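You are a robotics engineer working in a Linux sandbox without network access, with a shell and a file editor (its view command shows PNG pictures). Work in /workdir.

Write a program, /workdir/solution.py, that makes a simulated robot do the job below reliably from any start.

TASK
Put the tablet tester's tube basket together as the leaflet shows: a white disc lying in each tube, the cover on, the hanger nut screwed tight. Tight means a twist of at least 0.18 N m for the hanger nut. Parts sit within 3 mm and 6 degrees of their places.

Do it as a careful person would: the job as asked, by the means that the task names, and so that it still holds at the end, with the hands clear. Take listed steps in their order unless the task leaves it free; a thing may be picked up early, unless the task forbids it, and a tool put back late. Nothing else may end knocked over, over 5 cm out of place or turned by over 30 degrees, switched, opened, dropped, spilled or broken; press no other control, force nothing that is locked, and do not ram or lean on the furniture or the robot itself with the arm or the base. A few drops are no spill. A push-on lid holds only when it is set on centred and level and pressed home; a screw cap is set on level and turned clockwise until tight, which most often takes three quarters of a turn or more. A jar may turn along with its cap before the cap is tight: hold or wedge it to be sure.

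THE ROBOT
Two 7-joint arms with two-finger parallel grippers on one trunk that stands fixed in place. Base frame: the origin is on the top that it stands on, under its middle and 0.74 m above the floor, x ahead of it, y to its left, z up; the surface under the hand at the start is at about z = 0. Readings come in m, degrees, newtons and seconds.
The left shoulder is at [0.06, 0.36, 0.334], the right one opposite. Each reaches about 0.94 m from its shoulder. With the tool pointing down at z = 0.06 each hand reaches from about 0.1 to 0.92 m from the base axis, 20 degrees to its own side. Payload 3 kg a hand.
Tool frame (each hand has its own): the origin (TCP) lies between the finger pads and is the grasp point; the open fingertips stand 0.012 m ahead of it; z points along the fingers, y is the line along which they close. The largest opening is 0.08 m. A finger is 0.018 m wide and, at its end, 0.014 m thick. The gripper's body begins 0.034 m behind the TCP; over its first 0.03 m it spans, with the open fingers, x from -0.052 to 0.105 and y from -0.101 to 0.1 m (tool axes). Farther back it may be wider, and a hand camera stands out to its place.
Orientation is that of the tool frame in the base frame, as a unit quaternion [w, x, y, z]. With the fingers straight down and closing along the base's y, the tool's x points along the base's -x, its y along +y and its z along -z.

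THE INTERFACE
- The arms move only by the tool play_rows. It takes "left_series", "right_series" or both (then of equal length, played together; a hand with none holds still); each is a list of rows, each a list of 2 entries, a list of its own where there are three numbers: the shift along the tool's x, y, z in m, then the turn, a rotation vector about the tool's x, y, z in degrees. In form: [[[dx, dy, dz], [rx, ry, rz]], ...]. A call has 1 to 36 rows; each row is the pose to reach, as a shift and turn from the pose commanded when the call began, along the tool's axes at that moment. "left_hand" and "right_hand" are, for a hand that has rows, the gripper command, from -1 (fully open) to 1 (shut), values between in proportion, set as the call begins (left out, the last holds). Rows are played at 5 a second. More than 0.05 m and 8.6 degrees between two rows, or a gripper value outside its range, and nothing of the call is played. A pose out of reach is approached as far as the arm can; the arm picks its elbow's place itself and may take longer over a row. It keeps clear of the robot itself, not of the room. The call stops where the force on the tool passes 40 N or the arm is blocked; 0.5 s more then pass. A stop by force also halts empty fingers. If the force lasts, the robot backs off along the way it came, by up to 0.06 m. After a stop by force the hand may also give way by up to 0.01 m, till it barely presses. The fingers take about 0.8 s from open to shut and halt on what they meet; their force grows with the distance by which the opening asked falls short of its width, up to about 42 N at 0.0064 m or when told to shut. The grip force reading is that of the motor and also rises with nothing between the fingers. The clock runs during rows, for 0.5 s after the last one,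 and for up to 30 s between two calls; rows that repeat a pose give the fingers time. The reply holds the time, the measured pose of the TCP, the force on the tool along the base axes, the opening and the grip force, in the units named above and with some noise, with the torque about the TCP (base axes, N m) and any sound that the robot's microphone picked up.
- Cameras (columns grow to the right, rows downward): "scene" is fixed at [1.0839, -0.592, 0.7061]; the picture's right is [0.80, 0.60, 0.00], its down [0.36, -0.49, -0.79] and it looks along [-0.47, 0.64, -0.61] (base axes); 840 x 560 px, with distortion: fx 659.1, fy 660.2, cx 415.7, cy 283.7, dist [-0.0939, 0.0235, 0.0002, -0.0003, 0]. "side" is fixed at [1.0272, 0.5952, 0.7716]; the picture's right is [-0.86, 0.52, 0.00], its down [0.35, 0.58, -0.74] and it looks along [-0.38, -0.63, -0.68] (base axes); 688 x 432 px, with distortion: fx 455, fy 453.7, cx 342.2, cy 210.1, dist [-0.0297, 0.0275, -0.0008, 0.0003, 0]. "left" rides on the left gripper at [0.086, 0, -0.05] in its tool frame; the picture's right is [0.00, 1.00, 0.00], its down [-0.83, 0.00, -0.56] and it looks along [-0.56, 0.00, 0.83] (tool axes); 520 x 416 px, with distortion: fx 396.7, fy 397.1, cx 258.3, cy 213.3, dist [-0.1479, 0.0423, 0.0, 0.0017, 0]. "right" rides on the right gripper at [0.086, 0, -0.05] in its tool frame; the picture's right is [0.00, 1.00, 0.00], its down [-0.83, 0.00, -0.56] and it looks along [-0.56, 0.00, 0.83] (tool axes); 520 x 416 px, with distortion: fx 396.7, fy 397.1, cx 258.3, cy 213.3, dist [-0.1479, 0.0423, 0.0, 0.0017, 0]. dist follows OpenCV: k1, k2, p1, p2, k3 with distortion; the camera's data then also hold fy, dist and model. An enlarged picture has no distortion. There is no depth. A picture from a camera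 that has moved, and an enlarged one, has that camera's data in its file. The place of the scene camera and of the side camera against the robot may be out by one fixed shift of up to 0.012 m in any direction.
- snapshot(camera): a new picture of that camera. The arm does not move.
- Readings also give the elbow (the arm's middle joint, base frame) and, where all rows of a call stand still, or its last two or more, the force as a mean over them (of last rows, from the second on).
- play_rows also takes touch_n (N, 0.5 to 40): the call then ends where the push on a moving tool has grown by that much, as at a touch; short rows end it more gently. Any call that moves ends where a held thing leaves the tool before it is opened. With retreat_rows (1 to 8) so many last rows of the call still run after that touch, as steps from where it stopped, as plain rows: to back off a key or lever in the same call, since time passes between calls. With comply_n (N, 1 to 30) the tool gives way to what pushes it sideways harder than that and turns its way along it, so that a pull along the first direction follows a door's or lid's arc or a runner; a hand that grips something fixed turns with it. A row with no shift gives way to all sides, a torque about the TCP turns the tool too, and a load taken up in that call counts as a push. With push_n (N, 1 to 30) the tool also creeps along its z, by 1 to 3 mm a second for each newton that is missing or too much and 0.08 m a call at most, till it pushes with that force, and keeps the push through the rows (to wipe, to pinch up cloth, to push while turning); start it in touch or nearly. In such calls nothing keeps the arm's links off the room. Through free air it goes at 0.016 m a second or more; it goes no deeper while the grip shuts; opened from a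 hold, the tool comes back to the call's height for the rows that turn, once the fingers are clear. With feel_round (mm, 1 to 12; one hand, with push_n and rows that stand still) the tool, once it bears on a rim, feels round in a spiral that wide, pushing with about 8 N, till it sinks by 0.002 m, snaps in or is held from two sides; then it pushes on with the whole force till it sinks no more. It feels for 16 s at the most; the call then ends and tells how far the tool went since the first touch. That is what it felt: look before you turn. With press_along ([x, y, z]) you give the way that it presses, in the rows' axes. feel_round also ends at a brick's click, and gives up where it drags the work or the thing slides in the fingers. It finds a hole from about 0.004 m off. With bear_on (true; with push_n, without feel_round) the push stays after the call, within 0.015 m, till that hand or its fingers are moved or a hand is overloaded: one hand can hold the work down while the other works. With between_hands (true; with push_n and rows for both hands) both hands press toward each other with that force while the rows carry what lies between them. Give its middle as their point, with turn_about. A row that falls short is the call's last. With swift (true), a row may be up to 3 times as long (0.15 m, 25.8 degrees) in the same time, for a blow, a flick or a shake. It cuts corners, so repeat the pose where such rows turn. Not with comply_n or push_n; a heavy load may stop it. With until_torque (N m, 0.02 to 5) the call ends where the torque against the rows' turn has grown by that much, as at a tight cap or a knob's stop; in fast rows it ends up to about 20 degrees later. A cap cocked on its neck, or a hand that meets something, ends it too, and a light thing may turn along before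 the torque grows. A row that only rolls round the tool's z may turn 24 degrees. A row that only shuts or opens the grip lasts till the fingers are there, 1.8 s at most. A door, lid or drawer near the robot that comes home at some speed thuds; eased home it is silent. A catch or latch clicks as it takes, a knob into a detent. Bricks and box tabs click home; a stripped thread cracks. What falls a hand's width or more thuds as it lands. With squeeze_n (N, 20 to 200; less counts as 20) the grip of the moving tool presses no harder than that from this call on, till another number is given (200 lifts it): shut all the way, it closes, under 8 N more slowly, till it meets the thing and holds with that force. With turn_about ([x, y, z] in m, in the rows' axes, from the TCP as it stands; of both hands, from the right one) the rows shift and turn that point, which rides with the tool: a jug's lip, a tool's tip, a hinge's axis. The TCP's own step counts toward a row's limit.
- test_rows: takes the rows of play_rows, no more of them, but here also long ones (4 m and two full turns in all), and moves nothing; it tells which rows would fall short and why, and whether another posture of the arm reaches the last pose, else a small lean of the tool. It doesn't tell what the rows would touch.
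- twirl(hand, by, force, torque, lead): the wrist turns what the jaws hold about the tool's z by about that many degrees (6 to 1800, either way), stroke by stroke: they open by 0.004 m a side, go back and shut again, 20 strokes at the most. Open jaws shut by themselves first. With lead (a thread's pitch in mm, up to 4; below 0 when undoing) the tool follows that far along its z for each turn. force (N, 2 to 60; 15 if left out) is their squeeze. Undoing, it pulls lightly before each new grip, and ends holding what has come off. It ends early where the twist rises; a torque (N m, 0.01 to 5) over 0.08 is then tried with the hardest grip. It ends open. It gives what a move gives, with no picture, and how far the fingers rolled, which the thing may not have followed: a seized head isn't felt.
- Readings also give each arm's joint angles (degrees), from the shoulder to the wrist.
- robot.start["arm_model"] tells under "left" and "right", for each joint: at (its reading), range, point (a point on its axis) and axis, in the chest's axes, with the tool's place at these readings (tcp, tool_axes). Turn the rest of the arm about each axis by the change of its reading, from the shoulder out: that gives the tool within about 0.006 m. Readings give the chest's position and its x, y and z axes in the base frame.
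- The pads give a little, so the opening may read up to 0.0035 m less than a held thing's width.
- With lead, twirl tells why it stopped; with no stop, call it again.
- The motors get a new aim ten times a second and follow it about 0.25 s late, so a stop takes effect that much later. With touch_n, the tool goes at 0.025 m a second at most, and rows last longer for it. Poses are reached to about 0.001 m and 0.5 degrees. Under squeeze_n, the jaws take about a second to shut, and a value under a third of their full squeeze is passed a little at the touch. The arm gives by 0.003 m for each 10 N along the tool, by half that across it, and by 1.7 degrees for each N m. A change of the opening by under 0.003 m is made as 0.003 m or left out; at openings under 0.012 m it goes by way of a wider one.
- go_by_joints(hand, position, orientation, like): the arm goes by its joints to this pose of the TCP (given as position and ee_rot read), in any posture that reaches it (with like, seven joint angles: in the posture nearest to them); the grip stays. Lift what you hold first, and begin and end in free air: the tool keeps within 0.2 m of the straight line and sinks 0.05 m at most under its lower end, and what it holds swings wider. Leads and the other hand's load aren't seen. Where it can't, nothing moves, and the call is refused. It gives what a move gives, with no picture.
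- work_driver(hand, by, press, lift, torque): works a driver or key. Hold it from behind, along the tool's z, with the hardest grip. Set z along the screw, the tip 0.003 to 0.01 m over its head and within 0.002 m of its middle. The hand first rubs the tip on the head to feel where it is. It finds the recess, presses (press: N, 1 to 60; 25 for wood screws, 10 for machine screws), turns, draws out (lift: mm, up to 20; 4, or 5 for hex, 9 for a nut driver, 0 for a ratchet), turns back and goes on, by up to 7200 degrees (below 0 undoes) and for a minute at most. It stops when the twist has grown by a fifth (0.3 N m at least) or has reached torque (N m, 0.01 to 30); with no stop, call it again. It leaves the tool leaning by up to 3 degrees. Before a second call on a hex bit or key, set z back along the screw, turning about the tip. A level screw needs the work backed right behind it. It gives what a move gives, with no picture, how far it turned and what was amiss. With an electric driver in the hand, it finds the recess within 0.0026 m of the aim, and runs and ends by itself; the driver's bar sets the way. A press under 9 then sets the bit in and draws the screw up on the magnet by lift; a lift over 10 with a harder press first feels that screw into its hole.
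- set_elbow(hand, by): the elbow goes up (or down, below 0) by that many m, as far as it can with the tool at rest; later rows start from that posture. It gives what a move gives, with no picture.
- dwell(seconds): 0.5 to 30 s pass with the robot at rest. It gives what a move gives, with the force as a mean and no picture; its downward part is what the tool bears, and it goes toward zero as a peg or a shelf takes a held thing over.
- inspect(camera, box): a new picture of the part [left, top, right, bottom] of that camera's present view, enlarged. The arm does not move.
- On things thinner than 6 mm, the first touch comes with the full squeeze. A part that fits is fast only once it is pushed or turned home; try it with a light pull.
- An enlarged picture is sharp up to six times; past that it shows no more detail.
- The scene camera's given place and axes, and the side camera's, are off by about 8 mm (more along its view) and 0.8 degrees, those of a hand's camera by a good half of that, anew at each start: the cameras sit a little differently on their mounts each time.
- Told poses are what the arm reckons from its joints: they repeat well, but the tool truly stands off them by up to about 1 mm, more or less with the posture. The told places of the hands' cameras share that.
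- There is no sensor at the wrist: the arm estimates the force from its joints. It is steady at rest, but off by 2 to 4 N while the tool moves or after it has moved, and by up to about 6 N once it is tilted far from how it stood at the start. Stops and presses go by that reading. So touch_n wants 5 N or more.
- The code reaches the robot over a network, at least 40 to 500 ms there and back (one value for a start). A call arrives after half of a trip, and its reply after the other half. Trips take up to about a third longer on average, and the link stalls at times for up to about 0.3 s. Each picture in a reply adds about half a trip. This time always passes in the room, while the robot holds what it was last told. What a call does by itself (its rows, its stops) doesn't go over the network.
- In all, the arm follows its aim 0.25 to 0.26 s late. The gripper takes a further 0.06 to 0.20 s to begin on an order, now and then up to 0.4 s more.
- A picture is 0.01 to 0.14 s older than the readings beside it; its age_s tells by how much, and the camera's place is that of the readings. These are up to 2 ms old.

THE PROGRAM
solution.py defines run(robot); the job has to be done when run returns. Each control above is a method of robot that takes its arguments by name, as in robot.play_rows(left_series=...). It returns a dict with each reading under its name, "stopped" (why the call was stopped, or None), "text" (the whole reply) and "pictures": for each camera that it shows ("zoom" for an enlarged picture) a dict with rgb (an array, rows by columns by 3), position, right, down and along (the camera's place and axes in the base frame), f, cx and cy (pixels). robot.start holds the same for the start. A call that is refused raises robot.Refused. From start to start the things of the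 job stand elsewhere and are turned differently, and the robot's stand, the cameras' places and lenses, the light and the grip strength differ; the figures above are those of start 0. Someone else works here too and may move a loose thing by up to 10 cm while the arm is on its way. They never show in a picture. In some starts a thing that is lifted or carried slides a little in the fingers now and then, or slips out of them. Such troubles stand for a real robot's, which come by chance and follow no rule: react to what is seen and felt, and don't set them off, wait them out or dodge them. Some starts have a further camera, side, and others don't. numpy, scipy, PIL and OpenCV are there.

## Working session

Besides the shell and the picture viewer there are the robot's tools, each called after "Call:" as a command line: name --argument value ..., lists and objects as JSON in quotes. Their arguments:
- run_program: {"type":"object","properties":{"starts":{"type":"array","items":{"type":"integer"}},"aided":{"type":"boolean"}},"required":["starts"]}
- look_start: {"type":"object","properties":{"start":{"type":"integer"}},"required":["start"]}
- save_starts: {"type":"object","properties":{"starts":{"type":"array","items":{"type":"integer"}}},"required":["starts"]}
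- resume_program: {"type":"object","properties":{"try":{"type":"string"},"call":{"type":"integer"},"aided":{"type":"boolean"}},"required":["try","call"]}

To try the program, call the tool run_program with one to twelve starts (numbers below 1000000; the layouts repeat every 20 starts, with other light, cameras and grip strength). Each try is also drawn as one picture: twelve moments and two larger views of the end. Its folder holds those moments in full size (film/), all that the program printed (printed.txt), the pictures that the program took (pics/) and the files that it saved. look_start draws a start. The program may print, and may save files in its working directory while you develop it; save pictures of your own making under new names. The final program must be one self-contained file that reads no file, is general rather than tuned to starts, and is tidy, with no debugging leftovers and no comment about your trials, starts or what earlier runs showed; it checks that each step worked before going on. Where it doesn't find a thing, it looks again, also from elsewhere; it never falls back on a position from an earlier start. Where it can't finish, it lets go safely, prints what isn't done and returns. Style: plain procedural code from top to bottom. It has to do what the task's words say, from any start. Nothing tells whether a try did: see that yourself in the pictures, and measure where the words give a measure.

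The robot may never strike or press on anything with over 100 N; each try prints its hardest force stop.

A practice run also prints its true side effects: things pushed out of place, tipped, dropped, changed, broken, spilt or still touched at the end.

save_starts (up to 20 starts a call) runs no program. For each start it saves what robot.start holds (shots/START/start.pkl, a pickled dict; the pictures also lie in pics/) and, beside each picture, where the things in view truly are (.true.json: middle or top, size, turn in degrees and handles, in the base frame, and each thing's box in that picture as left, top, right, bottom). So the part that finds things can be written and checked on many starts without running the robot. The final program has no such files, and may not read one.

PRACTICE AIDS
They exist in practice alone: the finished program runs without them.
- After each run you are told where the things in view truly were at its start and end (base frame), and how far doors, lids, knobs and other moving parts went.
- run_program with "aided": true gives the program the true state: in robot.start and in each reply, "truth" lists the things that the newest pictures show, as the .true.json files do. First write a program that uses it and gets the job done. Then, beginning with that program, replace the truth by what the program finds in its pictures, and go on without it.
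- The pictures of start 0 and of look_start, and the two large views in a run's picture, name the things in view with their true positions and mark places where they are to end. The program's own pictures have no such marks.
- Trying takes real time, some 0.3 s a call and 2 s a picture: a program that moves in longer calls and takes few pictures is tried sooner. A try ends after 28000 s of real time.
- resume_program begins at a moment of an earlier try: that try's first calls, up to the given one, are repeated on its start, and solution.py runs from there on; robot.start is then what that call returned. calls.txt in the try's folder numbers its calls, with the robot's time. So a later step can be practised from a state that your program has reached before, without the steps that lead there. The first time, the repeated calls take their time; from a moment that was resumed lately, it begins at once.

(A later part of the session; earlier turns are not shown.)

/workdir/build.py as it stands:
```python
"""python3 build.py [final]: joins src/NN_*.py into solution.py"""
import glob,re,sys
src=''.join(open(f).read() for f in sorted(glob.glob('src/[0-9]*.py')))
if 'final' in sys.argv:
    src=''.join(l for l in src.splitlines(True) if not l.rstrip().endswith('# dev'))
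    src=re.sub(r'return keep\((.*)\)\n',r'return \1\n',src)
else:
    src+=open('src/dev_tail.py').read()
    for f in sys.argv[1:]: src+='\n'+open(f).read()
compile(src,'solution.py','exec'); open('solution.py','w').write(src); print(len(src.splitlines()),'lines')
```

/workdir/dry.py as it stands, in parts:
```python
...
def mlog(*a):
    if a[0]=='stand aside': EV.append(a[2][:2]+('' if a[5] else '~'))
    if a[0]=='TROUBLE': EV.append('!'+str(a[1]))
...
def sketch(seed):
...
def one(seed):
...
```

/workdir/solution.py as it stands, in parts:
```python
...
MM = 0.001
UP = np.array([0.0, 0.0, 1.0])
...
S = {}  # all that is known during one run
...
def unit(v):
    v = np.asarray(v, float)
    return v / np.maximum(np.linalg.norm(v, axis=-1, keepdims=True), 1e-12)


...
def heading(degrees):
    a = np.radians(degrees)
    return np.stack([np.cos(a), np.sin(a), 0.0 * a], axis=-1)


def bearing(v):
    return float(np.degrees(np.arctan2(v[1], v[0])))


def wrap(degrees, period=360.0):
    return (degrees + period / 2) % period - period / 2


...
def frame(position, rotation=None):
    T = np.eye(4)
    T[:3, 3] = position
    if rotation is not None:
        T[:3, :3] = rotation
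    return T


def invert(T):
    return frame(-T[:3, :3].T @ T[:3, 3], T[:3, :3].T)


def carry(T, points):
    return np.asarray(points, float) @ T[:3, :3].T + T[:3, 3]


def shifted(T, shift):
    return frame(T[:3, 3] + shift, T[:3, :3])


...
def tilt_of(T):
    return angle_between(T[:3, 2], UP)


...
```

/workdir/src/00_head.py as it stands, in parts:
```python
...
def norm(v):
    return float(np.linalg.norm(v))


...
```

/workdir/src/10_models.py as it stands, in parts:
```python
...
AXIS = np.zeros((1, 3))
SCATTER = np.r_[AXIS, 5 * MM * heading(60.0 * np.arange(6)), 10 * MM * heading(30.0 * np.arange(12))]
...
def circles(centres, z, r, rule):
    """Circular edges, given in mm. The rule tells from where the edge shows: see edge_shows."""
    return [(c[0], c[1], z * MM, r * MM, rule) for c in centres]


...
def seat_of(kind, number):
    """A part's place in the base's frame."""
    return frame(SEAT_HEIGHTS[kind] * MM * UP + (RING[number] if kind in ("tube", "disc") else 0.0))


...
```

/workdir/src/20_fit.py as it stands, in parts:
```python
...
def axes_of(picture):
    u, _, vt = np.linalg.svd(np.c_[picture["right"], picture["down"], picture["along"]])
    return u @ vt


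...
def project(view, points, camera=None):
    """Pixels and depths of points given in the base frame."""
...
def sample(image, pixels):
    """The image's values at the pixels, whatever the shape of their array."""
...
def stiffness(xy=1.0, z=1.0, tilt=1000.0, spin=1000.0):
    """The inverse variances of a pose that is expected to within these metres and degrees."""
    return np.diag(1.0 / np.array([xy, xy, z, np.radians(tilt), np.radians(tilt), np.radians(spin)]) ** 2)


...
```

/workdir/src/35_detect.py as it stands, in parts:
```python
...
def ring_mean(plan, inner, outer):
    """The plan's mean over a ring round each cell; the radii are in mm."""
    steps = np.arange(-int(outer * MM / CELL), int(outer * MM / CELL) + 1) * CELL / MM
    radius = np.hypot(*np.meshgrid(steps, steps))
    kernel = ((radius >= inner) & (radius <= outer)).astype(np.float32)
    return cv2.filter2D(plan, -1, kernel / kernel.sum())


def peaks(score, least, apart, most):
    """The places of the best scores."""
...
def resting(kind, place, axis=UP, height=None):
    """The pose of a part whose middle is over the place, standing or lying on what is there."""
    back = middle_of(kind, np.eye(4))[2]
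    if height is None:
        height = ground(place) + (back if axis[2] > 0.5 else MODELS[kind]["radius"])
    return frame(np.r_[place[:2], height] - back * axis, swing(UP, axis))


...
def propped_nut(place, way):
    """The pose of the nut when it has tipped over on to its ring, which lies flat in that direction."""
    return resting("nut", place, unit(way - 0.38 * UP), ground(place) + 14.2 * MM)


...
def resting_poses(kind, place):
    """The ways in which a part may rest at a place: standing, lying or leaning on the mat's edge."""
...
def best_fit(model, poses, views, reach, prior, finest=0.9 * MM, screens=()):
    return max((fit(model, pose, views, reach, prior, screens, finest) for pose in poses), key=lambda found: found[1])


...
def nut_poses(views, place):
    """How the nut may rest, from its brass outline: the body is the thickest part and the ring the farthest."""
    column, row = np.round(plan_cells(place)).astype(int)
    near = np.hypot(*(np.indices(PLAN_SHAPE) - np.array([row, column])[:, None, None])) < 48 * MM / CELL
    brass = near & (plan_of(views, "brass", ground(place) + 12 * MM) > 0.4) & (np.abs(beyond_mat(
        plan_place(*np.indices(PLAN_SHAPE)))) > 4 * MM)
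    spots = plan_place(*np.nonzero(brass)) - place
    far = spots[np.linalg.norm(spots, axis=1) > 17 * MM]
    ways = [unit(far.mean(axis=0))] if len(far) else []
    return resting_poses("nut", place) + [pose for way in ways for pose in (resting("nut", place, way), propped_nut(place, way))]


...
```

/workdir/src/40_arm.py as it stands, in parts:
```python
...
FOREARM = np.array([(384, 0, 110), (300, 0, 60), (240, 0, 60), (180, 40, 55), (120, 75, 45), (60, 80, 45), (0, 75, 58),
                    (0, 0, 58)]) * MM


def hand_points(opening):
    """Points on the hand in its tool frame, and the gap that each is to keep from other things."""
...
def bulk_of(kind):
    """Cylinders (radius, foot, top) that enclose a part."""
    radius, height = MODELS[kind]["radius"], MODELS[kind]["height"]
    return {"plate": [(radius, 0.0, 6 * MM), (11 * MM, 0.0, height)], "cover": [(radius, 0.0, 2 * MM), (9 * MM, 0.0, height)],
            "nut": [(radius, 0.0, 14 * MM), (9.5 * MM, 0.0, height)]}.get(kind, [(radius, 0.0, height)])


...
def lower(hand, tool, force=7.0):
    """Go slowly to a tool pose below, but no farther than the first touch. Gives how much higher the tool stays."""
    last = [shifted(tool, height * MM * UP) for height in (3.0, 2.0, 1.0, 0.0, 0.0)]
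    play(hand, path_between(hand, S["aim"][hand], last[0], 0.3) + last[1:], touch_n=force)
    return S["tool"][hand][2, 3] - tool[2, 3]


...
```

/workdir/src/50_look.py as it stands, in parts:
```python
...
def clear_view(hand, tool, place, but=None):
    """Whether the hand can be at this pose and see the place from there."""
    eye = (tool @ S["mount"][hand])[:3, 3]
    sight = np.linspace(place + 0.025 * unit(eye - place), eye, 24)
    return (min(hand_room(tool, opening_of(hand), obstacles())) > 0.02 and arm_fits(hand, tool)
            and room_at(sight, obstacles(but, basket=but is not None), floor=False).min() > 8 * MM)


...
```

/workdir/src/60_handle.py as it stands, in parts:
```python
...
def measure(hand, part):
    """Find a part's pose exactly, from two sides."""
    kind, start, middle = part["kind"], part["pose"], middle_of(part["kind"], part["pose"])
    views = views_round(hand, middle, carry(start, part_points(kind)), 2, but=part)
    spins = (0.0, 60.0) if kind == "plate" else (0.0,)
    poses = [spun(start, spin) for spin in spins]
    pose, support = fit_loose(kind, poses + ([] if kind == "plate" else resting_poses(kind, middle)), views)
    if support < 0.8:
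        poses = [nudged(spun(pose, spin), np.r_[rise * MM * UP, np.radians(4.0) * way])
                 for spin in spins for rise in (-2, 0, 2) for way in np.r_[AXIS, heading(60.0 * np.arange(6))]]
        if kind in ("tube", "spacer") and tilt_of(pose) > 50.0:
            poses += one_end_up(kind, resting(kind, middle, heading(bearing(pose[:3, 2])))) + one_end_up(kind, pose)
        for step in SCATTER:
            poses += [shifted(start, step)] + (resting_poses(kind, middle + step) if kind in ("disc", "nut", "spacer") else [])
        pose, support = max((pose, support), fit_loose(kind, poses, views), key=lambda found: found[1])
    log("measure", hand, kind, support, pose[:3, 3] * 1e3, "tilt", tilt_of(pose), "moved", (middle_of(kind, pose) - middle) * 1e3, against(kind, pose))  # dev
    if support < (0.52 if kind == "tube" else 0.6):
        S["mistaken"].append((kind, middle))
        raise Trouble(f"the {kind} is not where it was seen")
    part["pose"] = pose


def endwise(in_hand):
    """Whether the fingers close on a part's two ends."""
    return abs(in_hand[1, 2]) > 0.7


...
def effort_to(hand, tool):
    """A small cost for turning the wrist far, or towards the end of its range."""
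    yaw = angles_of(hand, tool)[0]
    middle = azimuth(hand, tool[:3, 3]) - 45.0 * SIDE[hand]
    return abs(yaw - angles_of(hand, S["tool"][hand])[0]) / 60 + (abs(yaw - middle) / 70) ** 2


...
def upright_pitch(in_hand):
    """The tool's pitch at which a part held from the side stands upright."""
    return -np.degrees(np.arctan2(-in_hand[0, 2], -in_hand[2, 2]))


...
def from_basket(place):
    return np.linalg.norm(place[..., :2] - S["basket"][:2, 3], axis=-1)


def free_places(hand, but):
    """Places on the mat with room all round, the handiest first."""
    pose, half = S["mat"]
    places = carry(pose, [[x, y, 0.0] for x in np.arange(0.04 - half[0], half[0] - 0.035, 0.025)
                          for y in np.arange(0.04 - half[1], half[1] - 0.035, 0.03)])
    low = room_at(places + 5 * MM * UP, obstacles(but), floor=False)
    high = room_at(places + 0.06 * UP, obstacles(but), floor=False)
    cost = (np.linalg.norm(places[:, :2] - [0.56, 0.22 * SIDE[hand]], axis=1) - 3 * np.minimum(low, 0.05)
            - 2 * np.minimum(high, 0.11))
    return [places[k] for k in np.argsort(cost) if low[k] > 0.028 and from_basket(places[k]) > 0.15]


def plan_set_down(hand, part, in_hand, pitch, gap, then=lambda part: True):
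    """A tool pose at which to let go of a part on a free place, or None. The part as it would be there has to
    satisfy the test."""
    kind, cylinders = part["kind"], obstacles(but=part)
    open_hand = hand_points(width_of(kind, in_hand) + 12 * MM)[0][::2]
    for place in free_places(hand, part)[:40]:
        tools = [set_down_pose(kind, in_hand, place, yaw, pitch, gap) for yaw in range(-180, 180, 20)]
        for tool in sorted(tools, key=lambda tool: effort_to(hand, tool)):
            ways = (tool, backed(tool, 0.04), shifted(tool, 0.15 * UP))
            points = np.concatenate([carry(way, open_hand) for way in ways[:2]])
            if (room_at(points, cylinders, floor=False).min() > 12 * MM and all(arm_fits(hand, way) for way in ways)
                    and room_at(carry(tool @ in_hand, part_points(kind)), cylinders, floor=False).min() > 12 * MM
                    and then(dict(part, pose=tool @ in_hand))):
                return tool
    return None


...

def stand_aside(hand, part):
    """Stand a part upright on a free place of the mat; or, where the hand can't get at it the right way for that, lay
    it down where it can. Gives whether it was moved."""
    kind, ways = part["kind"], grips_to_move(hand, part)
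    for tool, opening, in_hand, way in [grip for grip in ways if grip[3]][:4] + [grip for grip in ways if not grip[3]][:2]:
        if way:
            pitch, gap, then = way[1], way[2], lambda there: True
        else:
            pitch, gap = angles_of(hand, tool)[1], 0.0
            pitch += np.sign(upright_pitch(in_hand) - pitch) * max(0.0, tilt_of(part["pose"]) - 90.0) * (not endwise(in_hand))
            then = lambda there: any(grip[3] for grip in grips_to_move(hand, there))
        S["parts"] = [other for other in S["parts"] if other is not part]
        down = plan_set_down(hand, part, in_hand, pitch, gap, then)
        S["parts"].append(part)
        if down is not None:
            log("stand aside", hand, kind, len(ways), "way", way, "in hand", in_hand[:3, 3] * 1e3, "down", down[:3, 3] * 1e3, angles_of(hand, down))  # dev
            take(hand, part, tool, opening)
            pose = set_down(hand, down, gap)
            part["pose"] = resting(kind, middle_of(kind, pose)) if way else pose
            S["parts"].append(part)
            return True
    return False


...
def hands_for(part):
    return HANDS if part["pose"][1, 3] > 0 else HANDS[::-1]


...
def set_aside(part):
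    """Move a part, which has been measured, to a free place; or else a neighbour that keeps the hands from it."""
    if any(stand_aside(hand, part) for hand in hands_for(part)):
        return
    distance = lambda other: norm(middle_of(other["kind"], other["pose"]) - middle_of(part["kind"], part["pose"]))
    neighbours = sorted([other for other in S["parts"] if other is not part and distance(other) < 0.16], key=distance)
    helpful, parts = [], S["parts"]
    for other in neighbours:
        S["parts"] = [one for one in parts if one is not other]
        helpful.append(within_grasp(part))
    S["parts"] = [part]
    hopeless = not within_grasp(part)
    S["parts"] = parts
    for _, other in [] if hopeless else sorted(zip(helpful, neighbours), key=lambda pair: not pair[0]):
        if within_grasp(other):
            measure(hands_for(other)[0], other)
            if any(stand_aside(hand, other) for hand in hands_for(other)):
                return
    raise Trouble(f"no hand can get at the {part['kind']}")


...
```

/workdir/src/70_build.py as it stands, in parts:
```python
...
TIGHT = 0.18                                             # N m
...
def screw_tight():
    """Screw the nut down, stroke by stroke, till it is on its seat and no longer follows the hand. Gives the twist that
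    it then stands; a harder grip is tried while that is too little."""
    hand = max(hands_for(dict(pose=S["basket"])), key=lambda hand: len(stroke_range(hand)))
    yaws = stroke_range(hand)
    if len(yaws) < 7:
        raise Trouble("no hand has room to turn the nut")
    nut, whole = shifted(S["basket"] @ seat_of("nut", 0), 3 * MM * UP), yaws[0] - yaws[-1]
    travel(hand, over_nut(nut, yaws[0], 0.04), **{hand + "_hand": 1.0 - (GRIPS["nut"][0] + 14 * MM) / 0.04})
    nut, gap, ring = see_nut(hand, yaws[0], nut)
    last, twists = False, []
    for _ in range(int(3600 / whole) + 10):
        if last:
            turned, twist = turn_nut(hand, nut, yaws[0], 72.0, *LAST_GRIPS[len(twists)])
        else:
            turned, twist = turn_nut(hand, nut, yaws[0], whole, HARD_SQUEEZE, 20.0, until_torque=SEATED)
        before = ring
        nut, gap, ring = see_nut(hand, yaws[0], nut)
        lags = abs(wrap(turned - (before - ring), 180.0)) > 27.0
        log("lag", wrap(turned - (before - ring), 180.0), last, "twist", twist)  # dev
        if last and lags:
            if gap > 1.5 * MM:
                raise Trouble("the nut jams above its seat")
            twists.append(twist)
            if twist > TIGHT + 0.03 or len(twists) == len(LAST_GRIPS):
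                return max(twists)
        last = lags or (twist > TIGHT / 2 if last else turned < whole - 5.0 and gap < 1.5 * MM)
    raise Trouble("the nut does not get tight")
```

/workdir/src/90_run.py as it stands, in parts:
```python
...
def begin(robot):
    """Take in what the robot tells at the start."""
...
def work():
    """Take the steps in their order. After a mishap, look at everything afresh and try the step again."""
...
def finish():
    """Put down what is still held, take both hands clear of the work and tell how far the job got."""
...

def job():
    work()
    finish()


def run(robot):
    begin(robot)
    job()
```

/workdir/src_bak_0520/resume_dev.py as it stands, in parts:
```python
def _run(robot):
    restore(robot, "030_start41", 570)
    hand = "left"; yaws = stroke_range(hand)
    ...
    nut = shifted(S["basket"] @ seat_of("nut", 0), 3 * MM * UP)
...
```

```bash
cd /workdir && pgrep -fa dry.py | head; tail -n 3 dry_rand.txt; cat src/resume_dev.py | head -30; python3 - <<'EOF'
import re,ast
s=open('solution.py').read(); t=ast.parse(s)
names=[n.name for n in t.body if isinstance(n,(ast.FunctionDef,ast.ClassDef))]+[x.id for n in t.body if isinstance(n,ast.Assign) for tt in n.targets for x in ast.walk(tt) if isinstance(x,ast.Name)]
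print([n for n in names if len(re.findall(r'\b'+n+r'\b',s))<2])
for f in [n for n in t.body if isinstance(n,ast.FunctionDef)]:
    st={x.id for x in ast.walk(f) if isinstance(x,ast.Name) and isinstance(x.ctx,ast.Store)}|{a.arg for a in f.args.args}
    ld={x.id for x in ast.walk(f) if isinstance(x,ast.Name) and isinstance(x.ctx,ast.Load)}
    if st-ld-{'_'}: print(f.name,st-ld-{'_'})
for i,l in enumerate(s.splitlines(),1):
    if len(l)>122: print(i,len(l),l[:70])
print(re.findall(r'.*\b(?:log|keep|checkpoint|against|traceback|truth|dev)\b.*',s))
EOF
```

```text
11842 timeout 3000 python3 dry.py 200-240
229 leaf=36 limit=14 q3=-44 sets=9 swivel=-30 wall=59 ok 58s nu~ tu di nu 
230 leaf=12 limit=12 q3=-42 sets=15 swivel=-17 wall=59 ok 40s nu~ di di nu 
231 leaf=9 limit=16 q3=-52 sets=16 swivel=-36 wall=59 ok 60s di di di tu nu 
def _run(robot):
    restore(robot, "036_start80", 567)
    note(robot.dwell(seconds=0.5)); S["aim"] = dict(S["tool"])
    hand = min(HANDS, key=lambda h: abs(S["tool"][h][1, 3]))
    S["basket"] = frame([0.56745, -0.01705, S["basket"][2, 3]], turn(UP, 93.91))
    yaws = stroke_range(hand)
    nut = S["basket"] @ seat_of("nut", 0)
    def rd(): return "%.2f/%.0f/%.1f" % (twist_on(hand), S["now"][hand + "_ft_force"][2], S["tool"][hand][2, 3] * 1e3)
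    for rep, (y0, step) in enumerate([(yaws[-1], -210), (yaws[-1], -100)] + [(yaws[0], 40)] * 6 + [(yaws[0], 72)] * 5):
        nut, gap, ring = see_nut(hand, y0, nut)
        out = ["ring %.1f base %.1f" % (ring % 180, bearing(S["basket"][:3, 0]))]
        move(hand, over_nut(nut, y0, 4 * MM), pace=0.6)
        lower(hand, over_nut(nut, y0, -6 * MM), 6.0)
        close_on(hand, "nut", nut, 30.0 if step > 0 else 42.0)
        out.append("closed " + rd())
        start = S["aim"][hand]
        axis = frame((start @ S["held"][hand]["in hand"])[:3, 3])
        angles = np.r_[0.0, np.linspace(0.0, step, int(np.ceil(abs(step) / 8.0)) + 1)]
        play(hand, [axis @ frame([0, 0, 0], turn(UP, -a)) @ invert(axis) @ start for a in angles], push_n=27.0)
        out.append("end " + rd())
        S["aim"][hand] = shifted(S["tool"][hand], -ARM_GIVE * 27 * UP)
        if rep % 2:
            note(robot.dwell(seconds=0.5)); out.append("dwell " + rd())
        S["held"][hand] = None
        set_fingers(hand, 0.04); out.append("open " + rd())
        note(robot.dwell(seconds=0.5)); out.append("dwell " + rd())
        S["aim"][hand] = S["tool"][hand]
        print(step, " ".join(out))
        nut[:2, 3] = S["basket"][:2, 3] = S["tool"][hand][:2, 3]
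[]
plan_of {'sums'}
210 123     """A picture with the told poses of the tool and its camera. The c
438 124     inside, around = (sample(bluish, project(view, carry(pose, spots) 
676 129     return resting_poses("nut", place) + [pose for way in ways for pos
784 127     strip = ndimage.uniform_filter(light - cv2.morphologyEx(light, cv2
912 126     return {"plate": [(radius, 0.0, 6 * MM), (11 * MM, 0.0, height)], 
988 128         S["tool"][hand] = frame(reading[hand + "_position"] + S["sag"]
1155 125         tool, sight = next(((tool, sight) for _, tool, sight in option
1245 127             poses += [shifted(start, step)] + (resting_poses(kind, mid
1566 123     for tool, opening, in_hand, way in [grip for grip in ways if grip[
1571 126             pitch += np.sign(upright_pitch(in_hand) - pitch) * max(0.0
1706 123     return found + [(S["basket"] @ seat_of(kind, number), *size) for k
1840 123     prior, finest = stiffness(0.7 * MM, 2 * MM, 0.1 if kind == "tube" 
1871 125                 options.append((higher + effort_to(hand, tool) + leani
2043 125         S["mount"][hand] = invert(frame(S["tool"][hand][:3, 3], tool[:
2086 125     """Find the furniture, the basket and the loose parts. While some 
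['    light, reddish, bluish = (red + green + blue) / 3, np.log(red / green), np.log(blue / green)', 'ARM_GAP = 10 * MM        # what the balls round the forearm keep from other things', '    """Points on the hand in its tool frame, and the gap that each is to keep from other things."""', '    """The cylinders (pose, radius, foot, top) to keep clear of: pegs, loose parts and the basket."""', '    """Whether the basket, once it has its full height, may keep the hands from a part."""', '    """What the fingers have to keep clear of inside the basket."""', '    """The tool pose that has the held part so far over its seat, with the tool turned by spin against the seat."""', '    """The tool\'s turn against the seat, nearest to this one, at which the plate\'s small holes are over the rods."""', '    over its seat and its ring\'s turn against the base."""']
```

```bash
cd /workdir && awk 'length($0)>120 && $0 !~ /# dev$/ {print FILENAME": "FNR": "$0}' src/[0-9]*.py
```

```text
src/10_models.py: 7: WALL_END, WALL_GAP = 0.40, 0.235                         # a partition: the x at which it ends, its distance from the mat
src/10_models.py: 46:         circles=circles(AXIS, 1.45, 45.0, "top") + circles(AXIS, 14.1, 9.0, "far top") + circles(AXIS, 14.5, 3.32, "top"),
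src/20_fit.py: 11:     """A picture with the told poses of the tool and its camera. The camera's axes are told more finely than the tool's."""
src/30_calib.py: 12:     inside, around = (sample(bluish, project(view, carry(pose, spots) + shifts)[0]).mean(axis=1) for spots in (blue, other))
src/35_detect.py: 214:     return resting_poses("nut", place) + [pose for way in ways for pose in (resting("nut", place, way), propped_nut(place, way))]
src/35_detect.py: 256:             for place in peaks((ring_mean(pale, 0, 12) - 1.3 * ring_mean(pale, 23, 29)) * free * inland, 0.22, 0.03, 14):
src/35_detect.py: 324:     strip = ndimage.uniform_filter(light - cv2.morphologyEx(light, cv2.MORPH_OPEN, np.ones((31, 1))), (9, 75), mode="constant")
src/40_arm.py: 97:     return {"plate": [(radius, 0.0, 6 * MM), (11 * MM, 0.0, height)], "cover": [(radius, 0.0, 2 * MM), (9 * MM, 0.0, height)],
src/40_arm.py: 173:         S["tool"][hand] = frame(reading[hand + "_position"] + S["sag"][hand] * UP, Rotation.from_quat([x, y, z, w]).as_matrix())
src/50_look.py: 54:         tool, sight = next(((tool, sight) for _, tool, sight in options if clear_view(hand, tool, place, but)), (None, None))
src/60_handle.py: 43:             poses += [shifted(start, step)] + (resting_poses(kind, middle + step) if kind in ("disc", "nut", "spacer") else [])
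src/60_handle.py: 267:     round_about = [np.roll(patch, np.round(step[:2]).astype(int), (0, 1)) for step in 8.0 * heading(45.0 * np.arange(8))]
src/60_handle.py: 271:     found = sample(cv2.GaussianBlur(dark, (0, 0), 1.0), (patterns + shifts[:, None, None] - steps[0]) / cell).mean(axis=2)
src/60_handle.py: 370:     for tool, opening, in_hand, way in [grip for grip in ways if grip[3]][:4] + [grip for grip in ways if not grip[3]][:2]:
src/60_handle.py: 375:             pitch += np.sign(upright_pitch(in_hand) - pitch) * max(0.0, tilt_of(part["pose"]) - 90.0) * (not endwise(in_hand))
src/70_build.py: 53:     return found + [(S["basket"] @ seat_of(kind, number), *size) for kind, number in S["fitted"] for size in bulk_of(kind)]
src/70_build.py: 192:     prior, finest = stiffness(0.7 * MM, 2 * MM, 0.1 if kind == "tube" else 1.0, 1.5), (0.6 if kind == "nut" else 0.35) * MM
src/70_build.py: 207:             pose, support = best_fit(model, [shifted(seat, rise * UP) for rise in rises], [view], 2.0 * MM, prior, finest)
src/70_build.py: 224:                 options.append((higher + effort_to(hand, tool) + leaning * abs(wrap(yaw - bearing(pose[:3, 2]), 180)), tool))
src/90_run.py: 26:         S["mount"][hand] = invert(frame(S["tool"][hand][:3, 3], tool[:3, :3])) @ frame(picture["position"], axes_of(picture))
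src/90_run.py: 70:     """Find the furniture, the basket and the loose parts. While some are missing or doubtful, look from other places too."""
```

```bash
cd /workdir && cat > ed.py <<'EOF'
def sub(p,*pairs):
    p='src/'+p; s=open(p).read()
    for a,b in zip(pairs[::2],pairs[1::2]):
        assert s.count(a)==1,(p,s.count(a),a)
        s=s.replace(a,b)
    open(p,'w').write(s)
EOF
python3 - <<'EOF'
from ed import sub
sub('10_models.py','# a partition: the x at which it ends, its distance from the mat','# the partition: where it ends, and how far it is from the mat',
 'circles(AXIS, 14.1, 9.0, "far top") + circles(AXIS, 14.5, 3.32, "top"),','circles(AXIS, 14.1, 9.0, "far top")\n        + circles(AXIS, 14.5, 3.32, "top"),')
sub('20_fit.py',"""A picture with the told poses of the tool and its camera. The camera's axes are told more finely than the tool's.""","""A picture with the told poses of the tool and its camera, whose axes are told more finely than the tool's.""")
sub('30_calib.py','''(sample(bluish, project(view, carry(pose, spots) + shifts)[0]).mean(axis=1) for spots in (blue, other))''','''(sample(bluish, project(view, carry(pose, spots) + shifts)[0]).mean(axis=1)
                      for spots in (blue, other))''')
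sub('35_detect.py','''    ways = [unit(far.mean(axis=0))] if len(far) else []
    return resting_poses("nut", place) + [pose for way in ways for pose in (resting("nut", place, way), propped_nut(place, way))]
''','''    poses = resting_poses("nut", place)
    if len(far):
        way = unit(far.mean(axis=0))
        poses += [resting("nut", place, way), propped_nut(place, way)]
    return poses
''','''            for place in peaks((ring_mean(pale, 0, 12) - 1.3 * ring_mean(pale, 23, 29)) * free * inland, 0.22, 0.03, 14):
''','''            score = ring_mean(pale, 0, 12) - 1.3 * ring_mean(pale, 23, 29)
            for place in peaks(score * free * inland, 0.22, 0.03, 14):
''','''    strip = ndimage.uniform_filter(light - cv2.morphologyEx(light, cv2.MORPH_OPEN, np.ones((31, 1))), (9, 75), mode="constant")
''','''    lighter = light - cv2.morphologyEx(light, cv2.MORPH_OPEN, np.ones((31, 1)))
    strip = ndimage.uniform_filter(lighter, (9, 75), mode="constant")
''')
sub('40_arm.py','''(11 * MM, 0.0, height)], "cover": [(radius, 0.0, 2 * MM)''','''(11 * MM, 0.0, height)],
            "cover": [(radius, 0.0, 2 * MM)''',
'''        S["tool"][hand] = frame(reading[hand + "_position"] + S["sag"][hand] * UP, Rotation.from_quat([x, y, z, w]).as_matrix())
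''','''        position = reading[hand + "_position"] + S["sag"][hand] * UP
        S["tool"][hand] = frame(position, Rotation.from_quat([x, y, z, w]).as_matrix())
''','''ARM_GAP = 10 * MM        # what the balls round the forearm keep from other things
LEAST_ARM_GAP = -20 * MM  # and where there is no other way, since they are that much wider than the arm
''','','''                    (0, 0, 58)]) * MM
''','''                    (0, 0, 58)]) * MM
# The gap that they keep from other things; and the least, where there is no other way, as they are wider than the arm.
ARM_GAP, LEAST_ARM_GAP = 10 * MM, -20 * MM
''')
sub('50_look.py','''        tool, sight = next(((tool, sight) for _, tool, sight in options if clear_view(hand, tool, place, but)), (None, None))
        if tool is None:
''','''        for _, tool, sight in options:
            if clear_view(hand, tool, place, but):
                break
        else:
''')
sub('60_handle.py','''        for step in SCATTER:
            poses += [shifted(start, step)] + (resting_poses(kind, middle + step) if kind in ("disc", "nut", "spacer") else [])
''','''        for step in SCATTER:
            poses.append(shifted(start, step))
            if kind in ("disc", "nut", "spacer"):
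                poses += resting_poses(kind, middle + step)
''','''    round_about = [np.roll(patch, np.round(step[:2]).astype(int), (0, 1)) for step in 8.0 * heading(45.0 * np.arange(8))]
    dark = np.sqrt(np.clip(1.0 - patch / (np.sort(round_about, axis=0)[1] + 0.02), 0.0, 0.25)).astype(np.float32)
''','''    around = [np.roll(patch, np.round(step[:2]).astype(int), (0, 1)) for step in 8.0 * heading(45.0 * np.arange(8))]
    dark = np.sqrt(np.clip(1.0 - patch / (np.sort(around, axis=0)[1] + 0.02), 0.0, 0.25)).astype(np.float32)
''','''    found = sample(cv2.GaussianBlur(dark, (0, 0), 1.0), (patterns + shifts[:, None, None] - steps[0]) / cell).mean(axis=2)
''','''    spots = (patterns + shifts[:, None, None] - steps[0]) / cell
    found = sample(cv2.GaussianBlur(dark, (0, 0), 1.0), spots).mean(axis=2)
''','''    for tool, opening, in_hand, way in [grip for grip in ways if grip[3]][:4] + [grip for grip in ways if not grip[3]][:2]:
''','''    standing, lying = [grip for grip in ways if grip[3]], [grip for grip in ways if not grip[3]]
    for tool, opening, in_hand, way in standing[:4] + lying[:2]:
''','''            pitch += np.sign(upright_pitch(in_hand) - pitch) * max(0.0, tilt_of(part["pose"]) - 90.0) * (not endwise(in_hand))
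''','''            if not endwise(in_hand):
                pitch += np.sign(upright_pitch(in_hand) - pitch) * max(0.0, tilt_of(part["pose"]) - 90.0)
''')
sub('70_build.py','''    return found + [(S["basket"] @ seat_of(kind, number), *size) for kind, number in S["fitted"] for size in bulk_of(kind)]
''','''    return found + [(S["basket"] @ seat_of(*step), *size) for step in S["fitted"] for size in bulk_of(step[0])]
''','''    prior, finest = stiffness(0.7 * MM, 2 * MM, 0.1 if kind == "tube" else 1.0, 1.5), (0.6 if kind == "nut" else 0.35) * MM
''','''    prior = stiffness(0.7 * MM, 2 * MM, 0.1 if kind == "tube" else 1.0, 1.5)
    finest = (0.6 if kind == "nut" else 0.35) * MM
''','''            pose, support = best_fit(model, [shifted(seat, rise * UP) for rise in rises], [view], 2.0 * MM, prior, finest)
''','''            poses = [shifted(seat, rise * UP) for rise in rises]
            pose, support = best_fit(model, poses, [view], 2.0 * MM, prior, finest)
''','''                options.append((higher + effort_to(hand, tool) + leaning * abs(wrap(yaw - bearing(pose[:3, 2]), 180)), tool))
''','''                skew = leaning * abs(wrap(yaw - bearing(pose[:3, 2]), 180))
                options.append((higher + effort_to(hand, tool) + skew, tool))
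''')
sub('90_run.py','''        S["mount"][hand] = invert(frame(S["tool"][hand][:3, 3], tool[:3, :3])) @ frame(picture["position"], axes_of(picture))
''','''        camera = frame(picture["position"], axes_of(picture))
        S["mount"][hand] = invert(frame(S["tool"][hand][:3, 3], tool[:3, :3])) @ camera
''','Find the furniture, the basket and the loose parts. While some are missing or doubtful, look from other places too.','Find the furniture, the basket and the loose parts. If some are missing or doubtful, look from elsewhere too.',
'''def job():
    work()
    finish()


def run(robot):
    begin(robot)
    job()
''','''def run(robot):
    begin(robot)
    work()
    finish()
''')
EOF
cat rs.sh; python3 build.py final; awk 'length($0)>120' solution.py; wc solution.py; tail -n 8 dry_rand.txt
```

```text
#!/bin/bash
# rs.sh RUN CALL [body file]: build a solution that resumes from a checkpoint
cat > src/resume_dev.py <<EOT
def _run(robot):
    restore(robot, "$1", $2)
$( [ -n "$3" ] && cat $3 || echo "    job()" )
EOT
python3 build.py src/resume_dev.py
2232 lines
  2232  14841 111760 solution.py
224 leaf=14 limit=18 q3=-40 sets=9 swivel=-22 wall=59 ok 30s nu 
225 leaf=44 limit=19 q3=-46 sets=10 swivel=-30 wall=59 ok 27s nu 
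226 leaf=20 limit=17 q3=-38 sets=6 swivel=-20 wall=45 ok 28s nu di 
227 leaf=18 limit=16 q3=-50 sets=11 swivel=-31 wall=59 ok 28s nu 
228 leaf=36 limit=13 q3=-35 sets=13 swivel=-17 wall=59 ok 36s nu~ nu 
229 leaf=36 limit=14 q3=-44 sets=9 swivel=-30 wall=59 ok 58s nu~ tu di nu 
230 leaf=12 limit=12 q3=-42 sets=15 swivel=-17 wall=59 ok 40s nu~ di di nu 
231 leaf=9 limit=16 q3=-52 sets=16 swivel=-36 wall=59 ok 60s di di di tu nu 
```

```bash
cd /workdir && sed -i 's/echo "    job()"/echo "    work(); finish()"/' rs.sh && pkill -f dry.py; cat > t36.py <<'EOF'
import faulthandler; faulthandler.dump_traceback_later(100,repeat=False,exit=False)
import dry
from dry import *
t0=time.time()
def l2(*a):
    if a[0] in('stand aside','TROUBLE','measure'): print('%.0f'%(time.time()-t0),a[:4],file=sys.stderr)
    mlog(*a)
G['log']=l2
import threading
def snap():
    time.sleep(100); cv2.imwrite('v/a.png',sketch(232))
threading.Thread(target=snap,daemon=True).start()
print(one(232))
EOF
timeout 130 python3 t36.py 2>&1 | cut -c1-150 | tail -40
```

```text
6 ('measure', 'right', 'spacer', np.float64(1.0))
25 ('measure', 'right', 'tube', np.float64(1.0))
27 ('stand aside', 'right', 'tube', 103)
27 ('measure', 'right', 'spacer', np.float64(1.0))
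31 ('measure', 'right', 'nut', np.float64(1.0))
49 ('measure', 'right', 'tube', np.float64(1.0))
50 ('stand aside', 'right', 'tube', 119)
53 ('measure', 'right', 'nut', np.float64(1.0))
72 ('measure', 'right', 'tube', np.float64(1.0))
73 ('stand aside', 'right', 'tube', 118)
76 ('measure', 'right', 'nut', np.float64(1.0))
93 ('measure', 'right', 'tube', np.float64(1.0))
95 ('stand aside', 'right', 'tube', 118)
98 ('measure', 'right', 'nut', np.float64(1.0))
Timeout (0:01:40)!
Thread 0x00007fb7befff6c0 (most recent call first):
  File "/workdir/t36.py", line 11 in snap

Thread 0x00007fb7db950780 (most recent call first):
  File "lib", line 941 in outside
  File "lib", line 959 in room_at
  File "lib", line 966 in hand_room
  File "lib", line 1307 in grip_room
  File "lib", line 1398 in grips_to_move
  File "lib", line 1592 in stand_aside
  File "lib", line 1639 in <genexpr>
  File "lib", line 1639 in set_aside
  File "lib", line 1685 in clear_round_basket
  File "lib", line 2200 in fit_part
  File "lib", line 2233 in work
  File "/workdir/dry.py", line 120 in one
  File "/workdir/t36.py", line 13 in <module>
115 ('measure', 'right', 'tube', np.float64(1.0))
117 ('stand aside', 'right', 'tube', 118)
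120 ('measure', 'right', 'nut', np.float64(1.0))
```

View /workdir/v/a.png

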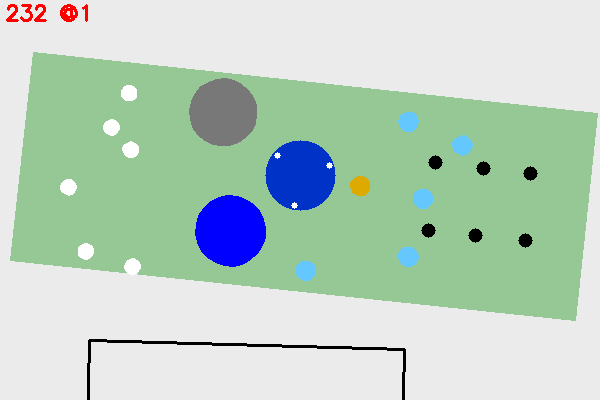

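```bash
cd /workdir && python3 - <<'EOF'
from ed import sub
sub('60_handle.py','''def free_places(hand, but):
    """Places on the mat with room all round, the handiest first."""
''','''def free_places(hand, but, shunned):
    """Places on the mat with room all round, away from the basket and the shunned parts; the handiest first."""
''','''    return [places[k] for k in np.argsort(cost) if low[k] > 0.028 and from_basket(places[k]) > 0.15]
''','''    return [places[k] for k in np.argsort(cost) if low[k] > 0.028 and from_basket(places[k]) > 0.15
            and all(norm(places[k] - part["pose"][:3, 3]) > 0.14 for part in shunned)]
''','''def plan_set_down(hand, part, in_hand, pitch, gap, then=lambda part: True):''','''def plan_set_down(hand, part, in_hand, pitch, gap, then=lambda part: True, shunned=()):''',
'free_places(hand, part)[:40]','free_places(hand, part, shunned)[:40]',
'def stand_aside(hand, part):','def stand_aside(hand, part, shunned=()):',
'down = plan_set_down(hand, part, in_hand, pitch, gap, then)','down = plan_set_down(hand, part, in_hand, pitch, gap, then, shunned)',
'''            if any(stand_aside(hand, other) for hand in hands_for(other)):''','''            if any(stand_aside(hand, other, shunned) for shunned in ([part], []) for hand in hands_for(other)):''')
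EOF
python3 build.py; timeout 550 python3 dry.py 232 217 233 234 235 236 237 238 239
```

```text
2323 lines
232 leaf=26 limit=10 q3=-38 sets=13 swivel=-14 wall=59 ok 81s tu tu nu 
217 leaf=20 limit=9 q3=-38 sets=10 swivel=-22 wall=59 ok 55s tu nu~ nu 
233 leaf=26 limit=15 q3=-39 sets=14 swivel=-32 wall=59 ok 35s nu co 
234 leaf=-7 limit=15 q3=-54 sets=16 swivel=-14 wall=59 ok 46s sp nu~ tu nu 
235 leaf=51 limit=9 q3=-41 sets=19 swivel=-29 wall=59 ok 40s nu di di di 
236 leaf=15 limit=16 q3=-52 sets=13 swivel=-20 wall=35 ok 34s nu di 
237 leaf=21 limit=14 q3=-38 sets=12 swivel=-14 wall=59 ok 37s nu~ nu 
238 leaf=25 limit=13 q3=-54 sets=11 swivel=-33 wall=59 ok 50s di tu nu~ nu 
239 leaf=25 limit=12 q3=-38 sets=6 swivel=-17 wall=45 ok 25s  
```

```bash
cd /workdir && for n in 125 123 119; do echo == $n; grep -h " stroke \| lag \|nut on post" runs/044_start$n/log.txt | tail -n 12 | cut -c1-150 | sed 's/ true-est.*//'; done
```

```text
== 125
1131.8 c650 v182 stroke False 216.05 [583.25 -7.03 116.61] [583.70 -6.40 116.87] [-3.80 -3.80 20.00] -0.05 25.20
1142.8 c655 v183 nut on post 0.93 [583.01 -6.46 106.99] rise -0.18 ring 95.37 base 2.13  []
1142.8 c655 v183 lag 1.39 False twist -0.02
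1156.4 c659 v183 stroke False 215.54 [582.75 -6.55 116.17] [586.80 -6.50 116.57] [4.10 -1.50 17.60] 0.20 25.40
1169.4 c665 v184 nut on post 0.93 [584.15 -5.14 107.18] rise 0.11 ring 125.75 base 0.25  []
1169.4 c665 v184 lag 65.91 False twist 0.20
1178.2 c669 v184 stroke False 71.41 [584.29 -5.07 116.04] [586.20 -3.20 116.97] [-5.20 -4.60 27.70] 0.22 25.40
1187.3 c675 v185 nut on post 0.94 [586.33 -3.88 106.62] rise -0.45 ring 120.30 base 1.20  []
1187.3 c675 v185 lag 65.97 True twist 0.15
1195.9 c679 v185 stroke False 71.48 [586.41 -3.83 115.86] [588.30 -1.70 116.97] [-7.10 -2.90 29.30] 0.27 25.40
1204.9 c685 v186 nut on post 0.95 [588.77 -3.19 106.42] rise -0.64 ring 118.85 base 1.15  []
1204.9 c685 v186 lag 70.02 True twist 0.22
== 123
1272.4 c630 v167 stroke False 215.58 [674.88 -21.26 117.75] [675.50 -19.70 117.96] [-6.60 -3.00 19.60] -0.12 25.50
1286.3 c636 v168 nut on post 0.97 [674.89 -19.91 107.64] rise 0.82 ring 163.73 base 34.27  []
1286.3 c636 v168 lag -2.74 False twist -0.04
1299.9 c640 v168 stroke False 215.91 [674.70 -19.73 118.26] [676.20 -18.90 117.26] [-1.30 0.80 20.10] -0.18 24.90
1313.9 c646 v169 nut on post 0.95 [675.51 -18.88 107.15] rise 0.21 ring 127.16 base 33.34  []
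1313.9 c646 v169 lag -0.66 False twist -0.02
1328.2 c651 v169 stroke True 147.53 [675.30 -18.80 117.66] [676.80 -15.40 117.16] [-1.30 -0.10 1.00] -0.01 24.90
1336.3 c655 v170 nut on post 0.97 [676.59 -15.91 106.48] rise -0.42 ring 169.47 base 28.53  []
1336.3 c655 v170 lag 9.84 False twist -0.01
1346.2 c659 v170 stroke False 71.51 [677.10 -15.60 117.46] [680.30 -17.10 117.16] [-2.40 -8.30 28.20] 0.16 24.90
1356.7 c665 v171 nut on post 0.98 [677.93 -13.19 106.89] rise 0.08 ring 159.66 base 21.84  []
1356.7 c665 v171 lag 61.70 True twist 0.24
== 119
1142.4 c662 v181 stroke False 215.66 [560.83 -22.48 118.86] [562.00 -22.40 118.16] [-3.70 -3.90 20.10] 0.18 25.20
1153.3 c667 v182 nut on post 0.96 [561.26 -22.49 107.75] rise 0.40 ring 4.87 base 89.63  []
1153.3 c667 v182 lag 1.39 False twist 0.00
1165.0 c671 v182 stroke False 215.96 [560.80 -22.43 118.53] [562.10 -22.10 117.56] [-3.80 -4.90 17.40] 0.15 25.60
1176.3 c676 v183 nut on post 0.92 [561.56 -22.04 107.44] rise 0.14 ring 158.29 base 89.21  []
1176.3 c676 v183 lag 9.39 False twist 0.00
1188.8 c680 v183 stroke True 180.37 [561.84 -22.13 116.84] [562.20 -21.00 117.26] [-0.50 -4.00 0.20] 0.11 24.80
1196.9 c684 v184 nut on post 0.96 [561.21 -21.25 106.84] rise -0.48 ring 179.97 base 87.03  []
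1196.9 c684 v184 lag 22.05 False twist 0.01
1205.9 c688 v184 stroke False 71.33 [561.63 -20.67 117.46] [562.40 -20.60 117.26] [-7.60 -6.90 29.10] 0.55 25.60
1213.4 c693 v185 nut on post 0.94 [560.34 -15.10 107.49] rise 0.15 ring 169.91 base 74.59  []
1213.4 c693 v185 lag 61.27 True twist 0.27
```

```bash
cd /workdir && python3 - <<'EOF'
import glob,re
for p in sorted(glob.glob('runs/04[04]_*/log.txt')):
    L=open(p).read().splitlines(); out=[]; ring=base=None; ff=None; st=None
    for l in L:
        m=re.search(r'gripped ([\d.]+) ([\d.]+)',l)
        if m: ff=float(m.group(2))
        m=re.search(r' stroke (\w+) ([\d.-]+)',l)
        if m: st=(m.group(1)[0],float(m.group(2)))
        m=re.search(r'nut on post.* ring ([\d.]+) base ([\d.-]+)',l)
        if m: db=None if base is None else (base-float(m.group(2))+180)%360-180; base=float(m.group(2))
        m=re.search(r' lag ([\d.-]+) (\w+) twist ([\d.-]+)',l)
        if m:
            lag=float(m.group(1))
            if m.group(2)=='True' or abs(lag)>15 or st[0]=='T': out.append('%s%s%d F%.0f nut%+d base%d T%.2f'%('L' if m.group(2)=='True' else 's',st[0].lower(),st[1],ff,st[1]-lag,db,float(m.group(3))))
    print(p[5:-8].replace('_start',' '),' | '.join(out))
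EOF
```

```text
040 103 st120 F24 nut+114 base-1 T0.03 | Lf71 F24 nut+27 base5 T0.19 | Lf71 F24 nut+1 base4 T0.28
040 104 st64 F35 nut+63 base1 T-0.03 | Lf71 F28 nut+24 base8 T0.24
040 105 st165 F33 nut+163 base-2 T0.09 | Lf71 F33 nut+19 base7 T0.31
040 106 st155 F30 nut+144 base0 T0.02 | Lf71 F30 nut+34 base9 T0.28
040 107 sf215 F38 nut+199 base2 T0.00 | st150 F38 nut+138 base1 T0.04 | Lf70 F30 nut+26 base15 T0.50
040 108 st127 F29 nut+125 base-2 T0.00 | Lf71 F30 nut+27 base5 T0.26
040 109 st151 F32 nut+139 base-1 T0.02 | Lf71 F32 nut+20 base10 T0.45
040 110 st150 F27 nut+149 base-1 T0.06 | Lf71 F27 nut+10 base7 T0.30
040 111 st150 F39 nut+144 base-1 T0.07 | Lf71 F27 nut+17 base3 T0.22
040 112 st131 F22 nut+129 base-2 T-0.02 | Lf71 F22 nut+20 base6 T0.35
040 113 sf215 F31 nut+157 base7 T0.31 | Lf71 F31 nut-8 base31 T0.38
040 114 st121 F21 nut+129 base-1 T0.03 | Lf72 F21 nut+20 base1 T0.33
044 115 st143 F35 nut+141 base2 T0.02 | Lf71 F27 nut+5 base6 T0.35
044 116 st142 F34 nut+127 base0 T0.04 | Lf71 F29 nut+17 base9 T0.18 | Lf71 F34 nut+9 base9 T0.43
044 117 st127 F40 nut+127 base-4 T0.11 | Lf71 F28 nut+16 base-1 T-0.02 | Lf70 F40 nut+13 base10 T0.63
044 118 st141 F33 nut+117 base0 T0.04 | Lf71 F34 nut+29 base0 T0.13 | Lf71 F32 nut+0 base8 T0.31
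044 119 st180 F29 nut+158 base2 T0.01 | Lf71 F28 nut+10 base12 T0.27
044 120 st148 F34 nut+143 base0 T0.09 | Lf71 F30 nut+7 base10 T0.19 | Lf70 F34 nut+5 base18 T0.33
044 121 st127 F30 nut+115 base-1 T0.07 | Lf71 F30 nut+21 base3 T0.37
044 122 sf215 F21 nut+147 base5 T0.37 | Lf71 F21 nut+3 base0 T0.33
044 123 st147 F24 nut+137 base4 T-0.01 | Lf71 F24 nut+9 base6 T0.24
044 124 st128 F32 nut+136 base0 T0.04 | Lf70 F32 nut+32 base9 T0.47
044 125 sf215 F25 nut+149 base1 T0.20 | Lf71 F25 nut+5 base0 T0.15 | Lf71 F25 nut+1 base0 T0.22
044 126 st156 F29 nut+148 base-1 T0.03 | Lf71 F29 nut+21 base10 T0.19 | Lf71 F29 nut-4 base14 T0.32
```

```bash
cd /workdir && python3 - <<'EOF'
from ed import sub
sub('70_build.py','if twist > TIGHT + 0.03 or','if twist > 1.4 * TIGHT or','a harder grip is tried while that is too little.','a harder grip is tried while that leaves no good margin.')
EOF
grep -n "harder grip" src/70_build.py; python3 build.py final; awk 'length($0)>120' solution.py; python3 -c "
import ast;ast.parse(open('solution.py').read())"; grep -n "log(\|keep(\|checkpoint\|open(" solution.py; cp solution.py final_0930.py
```

```text
351:    it then stands; a harder grip is tried while that leaves no good margin."""
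2233 lines
492:    light, reddish, bluish = (red + green + blue) / 3, np.log(red / green), np.log(blue / green)
```

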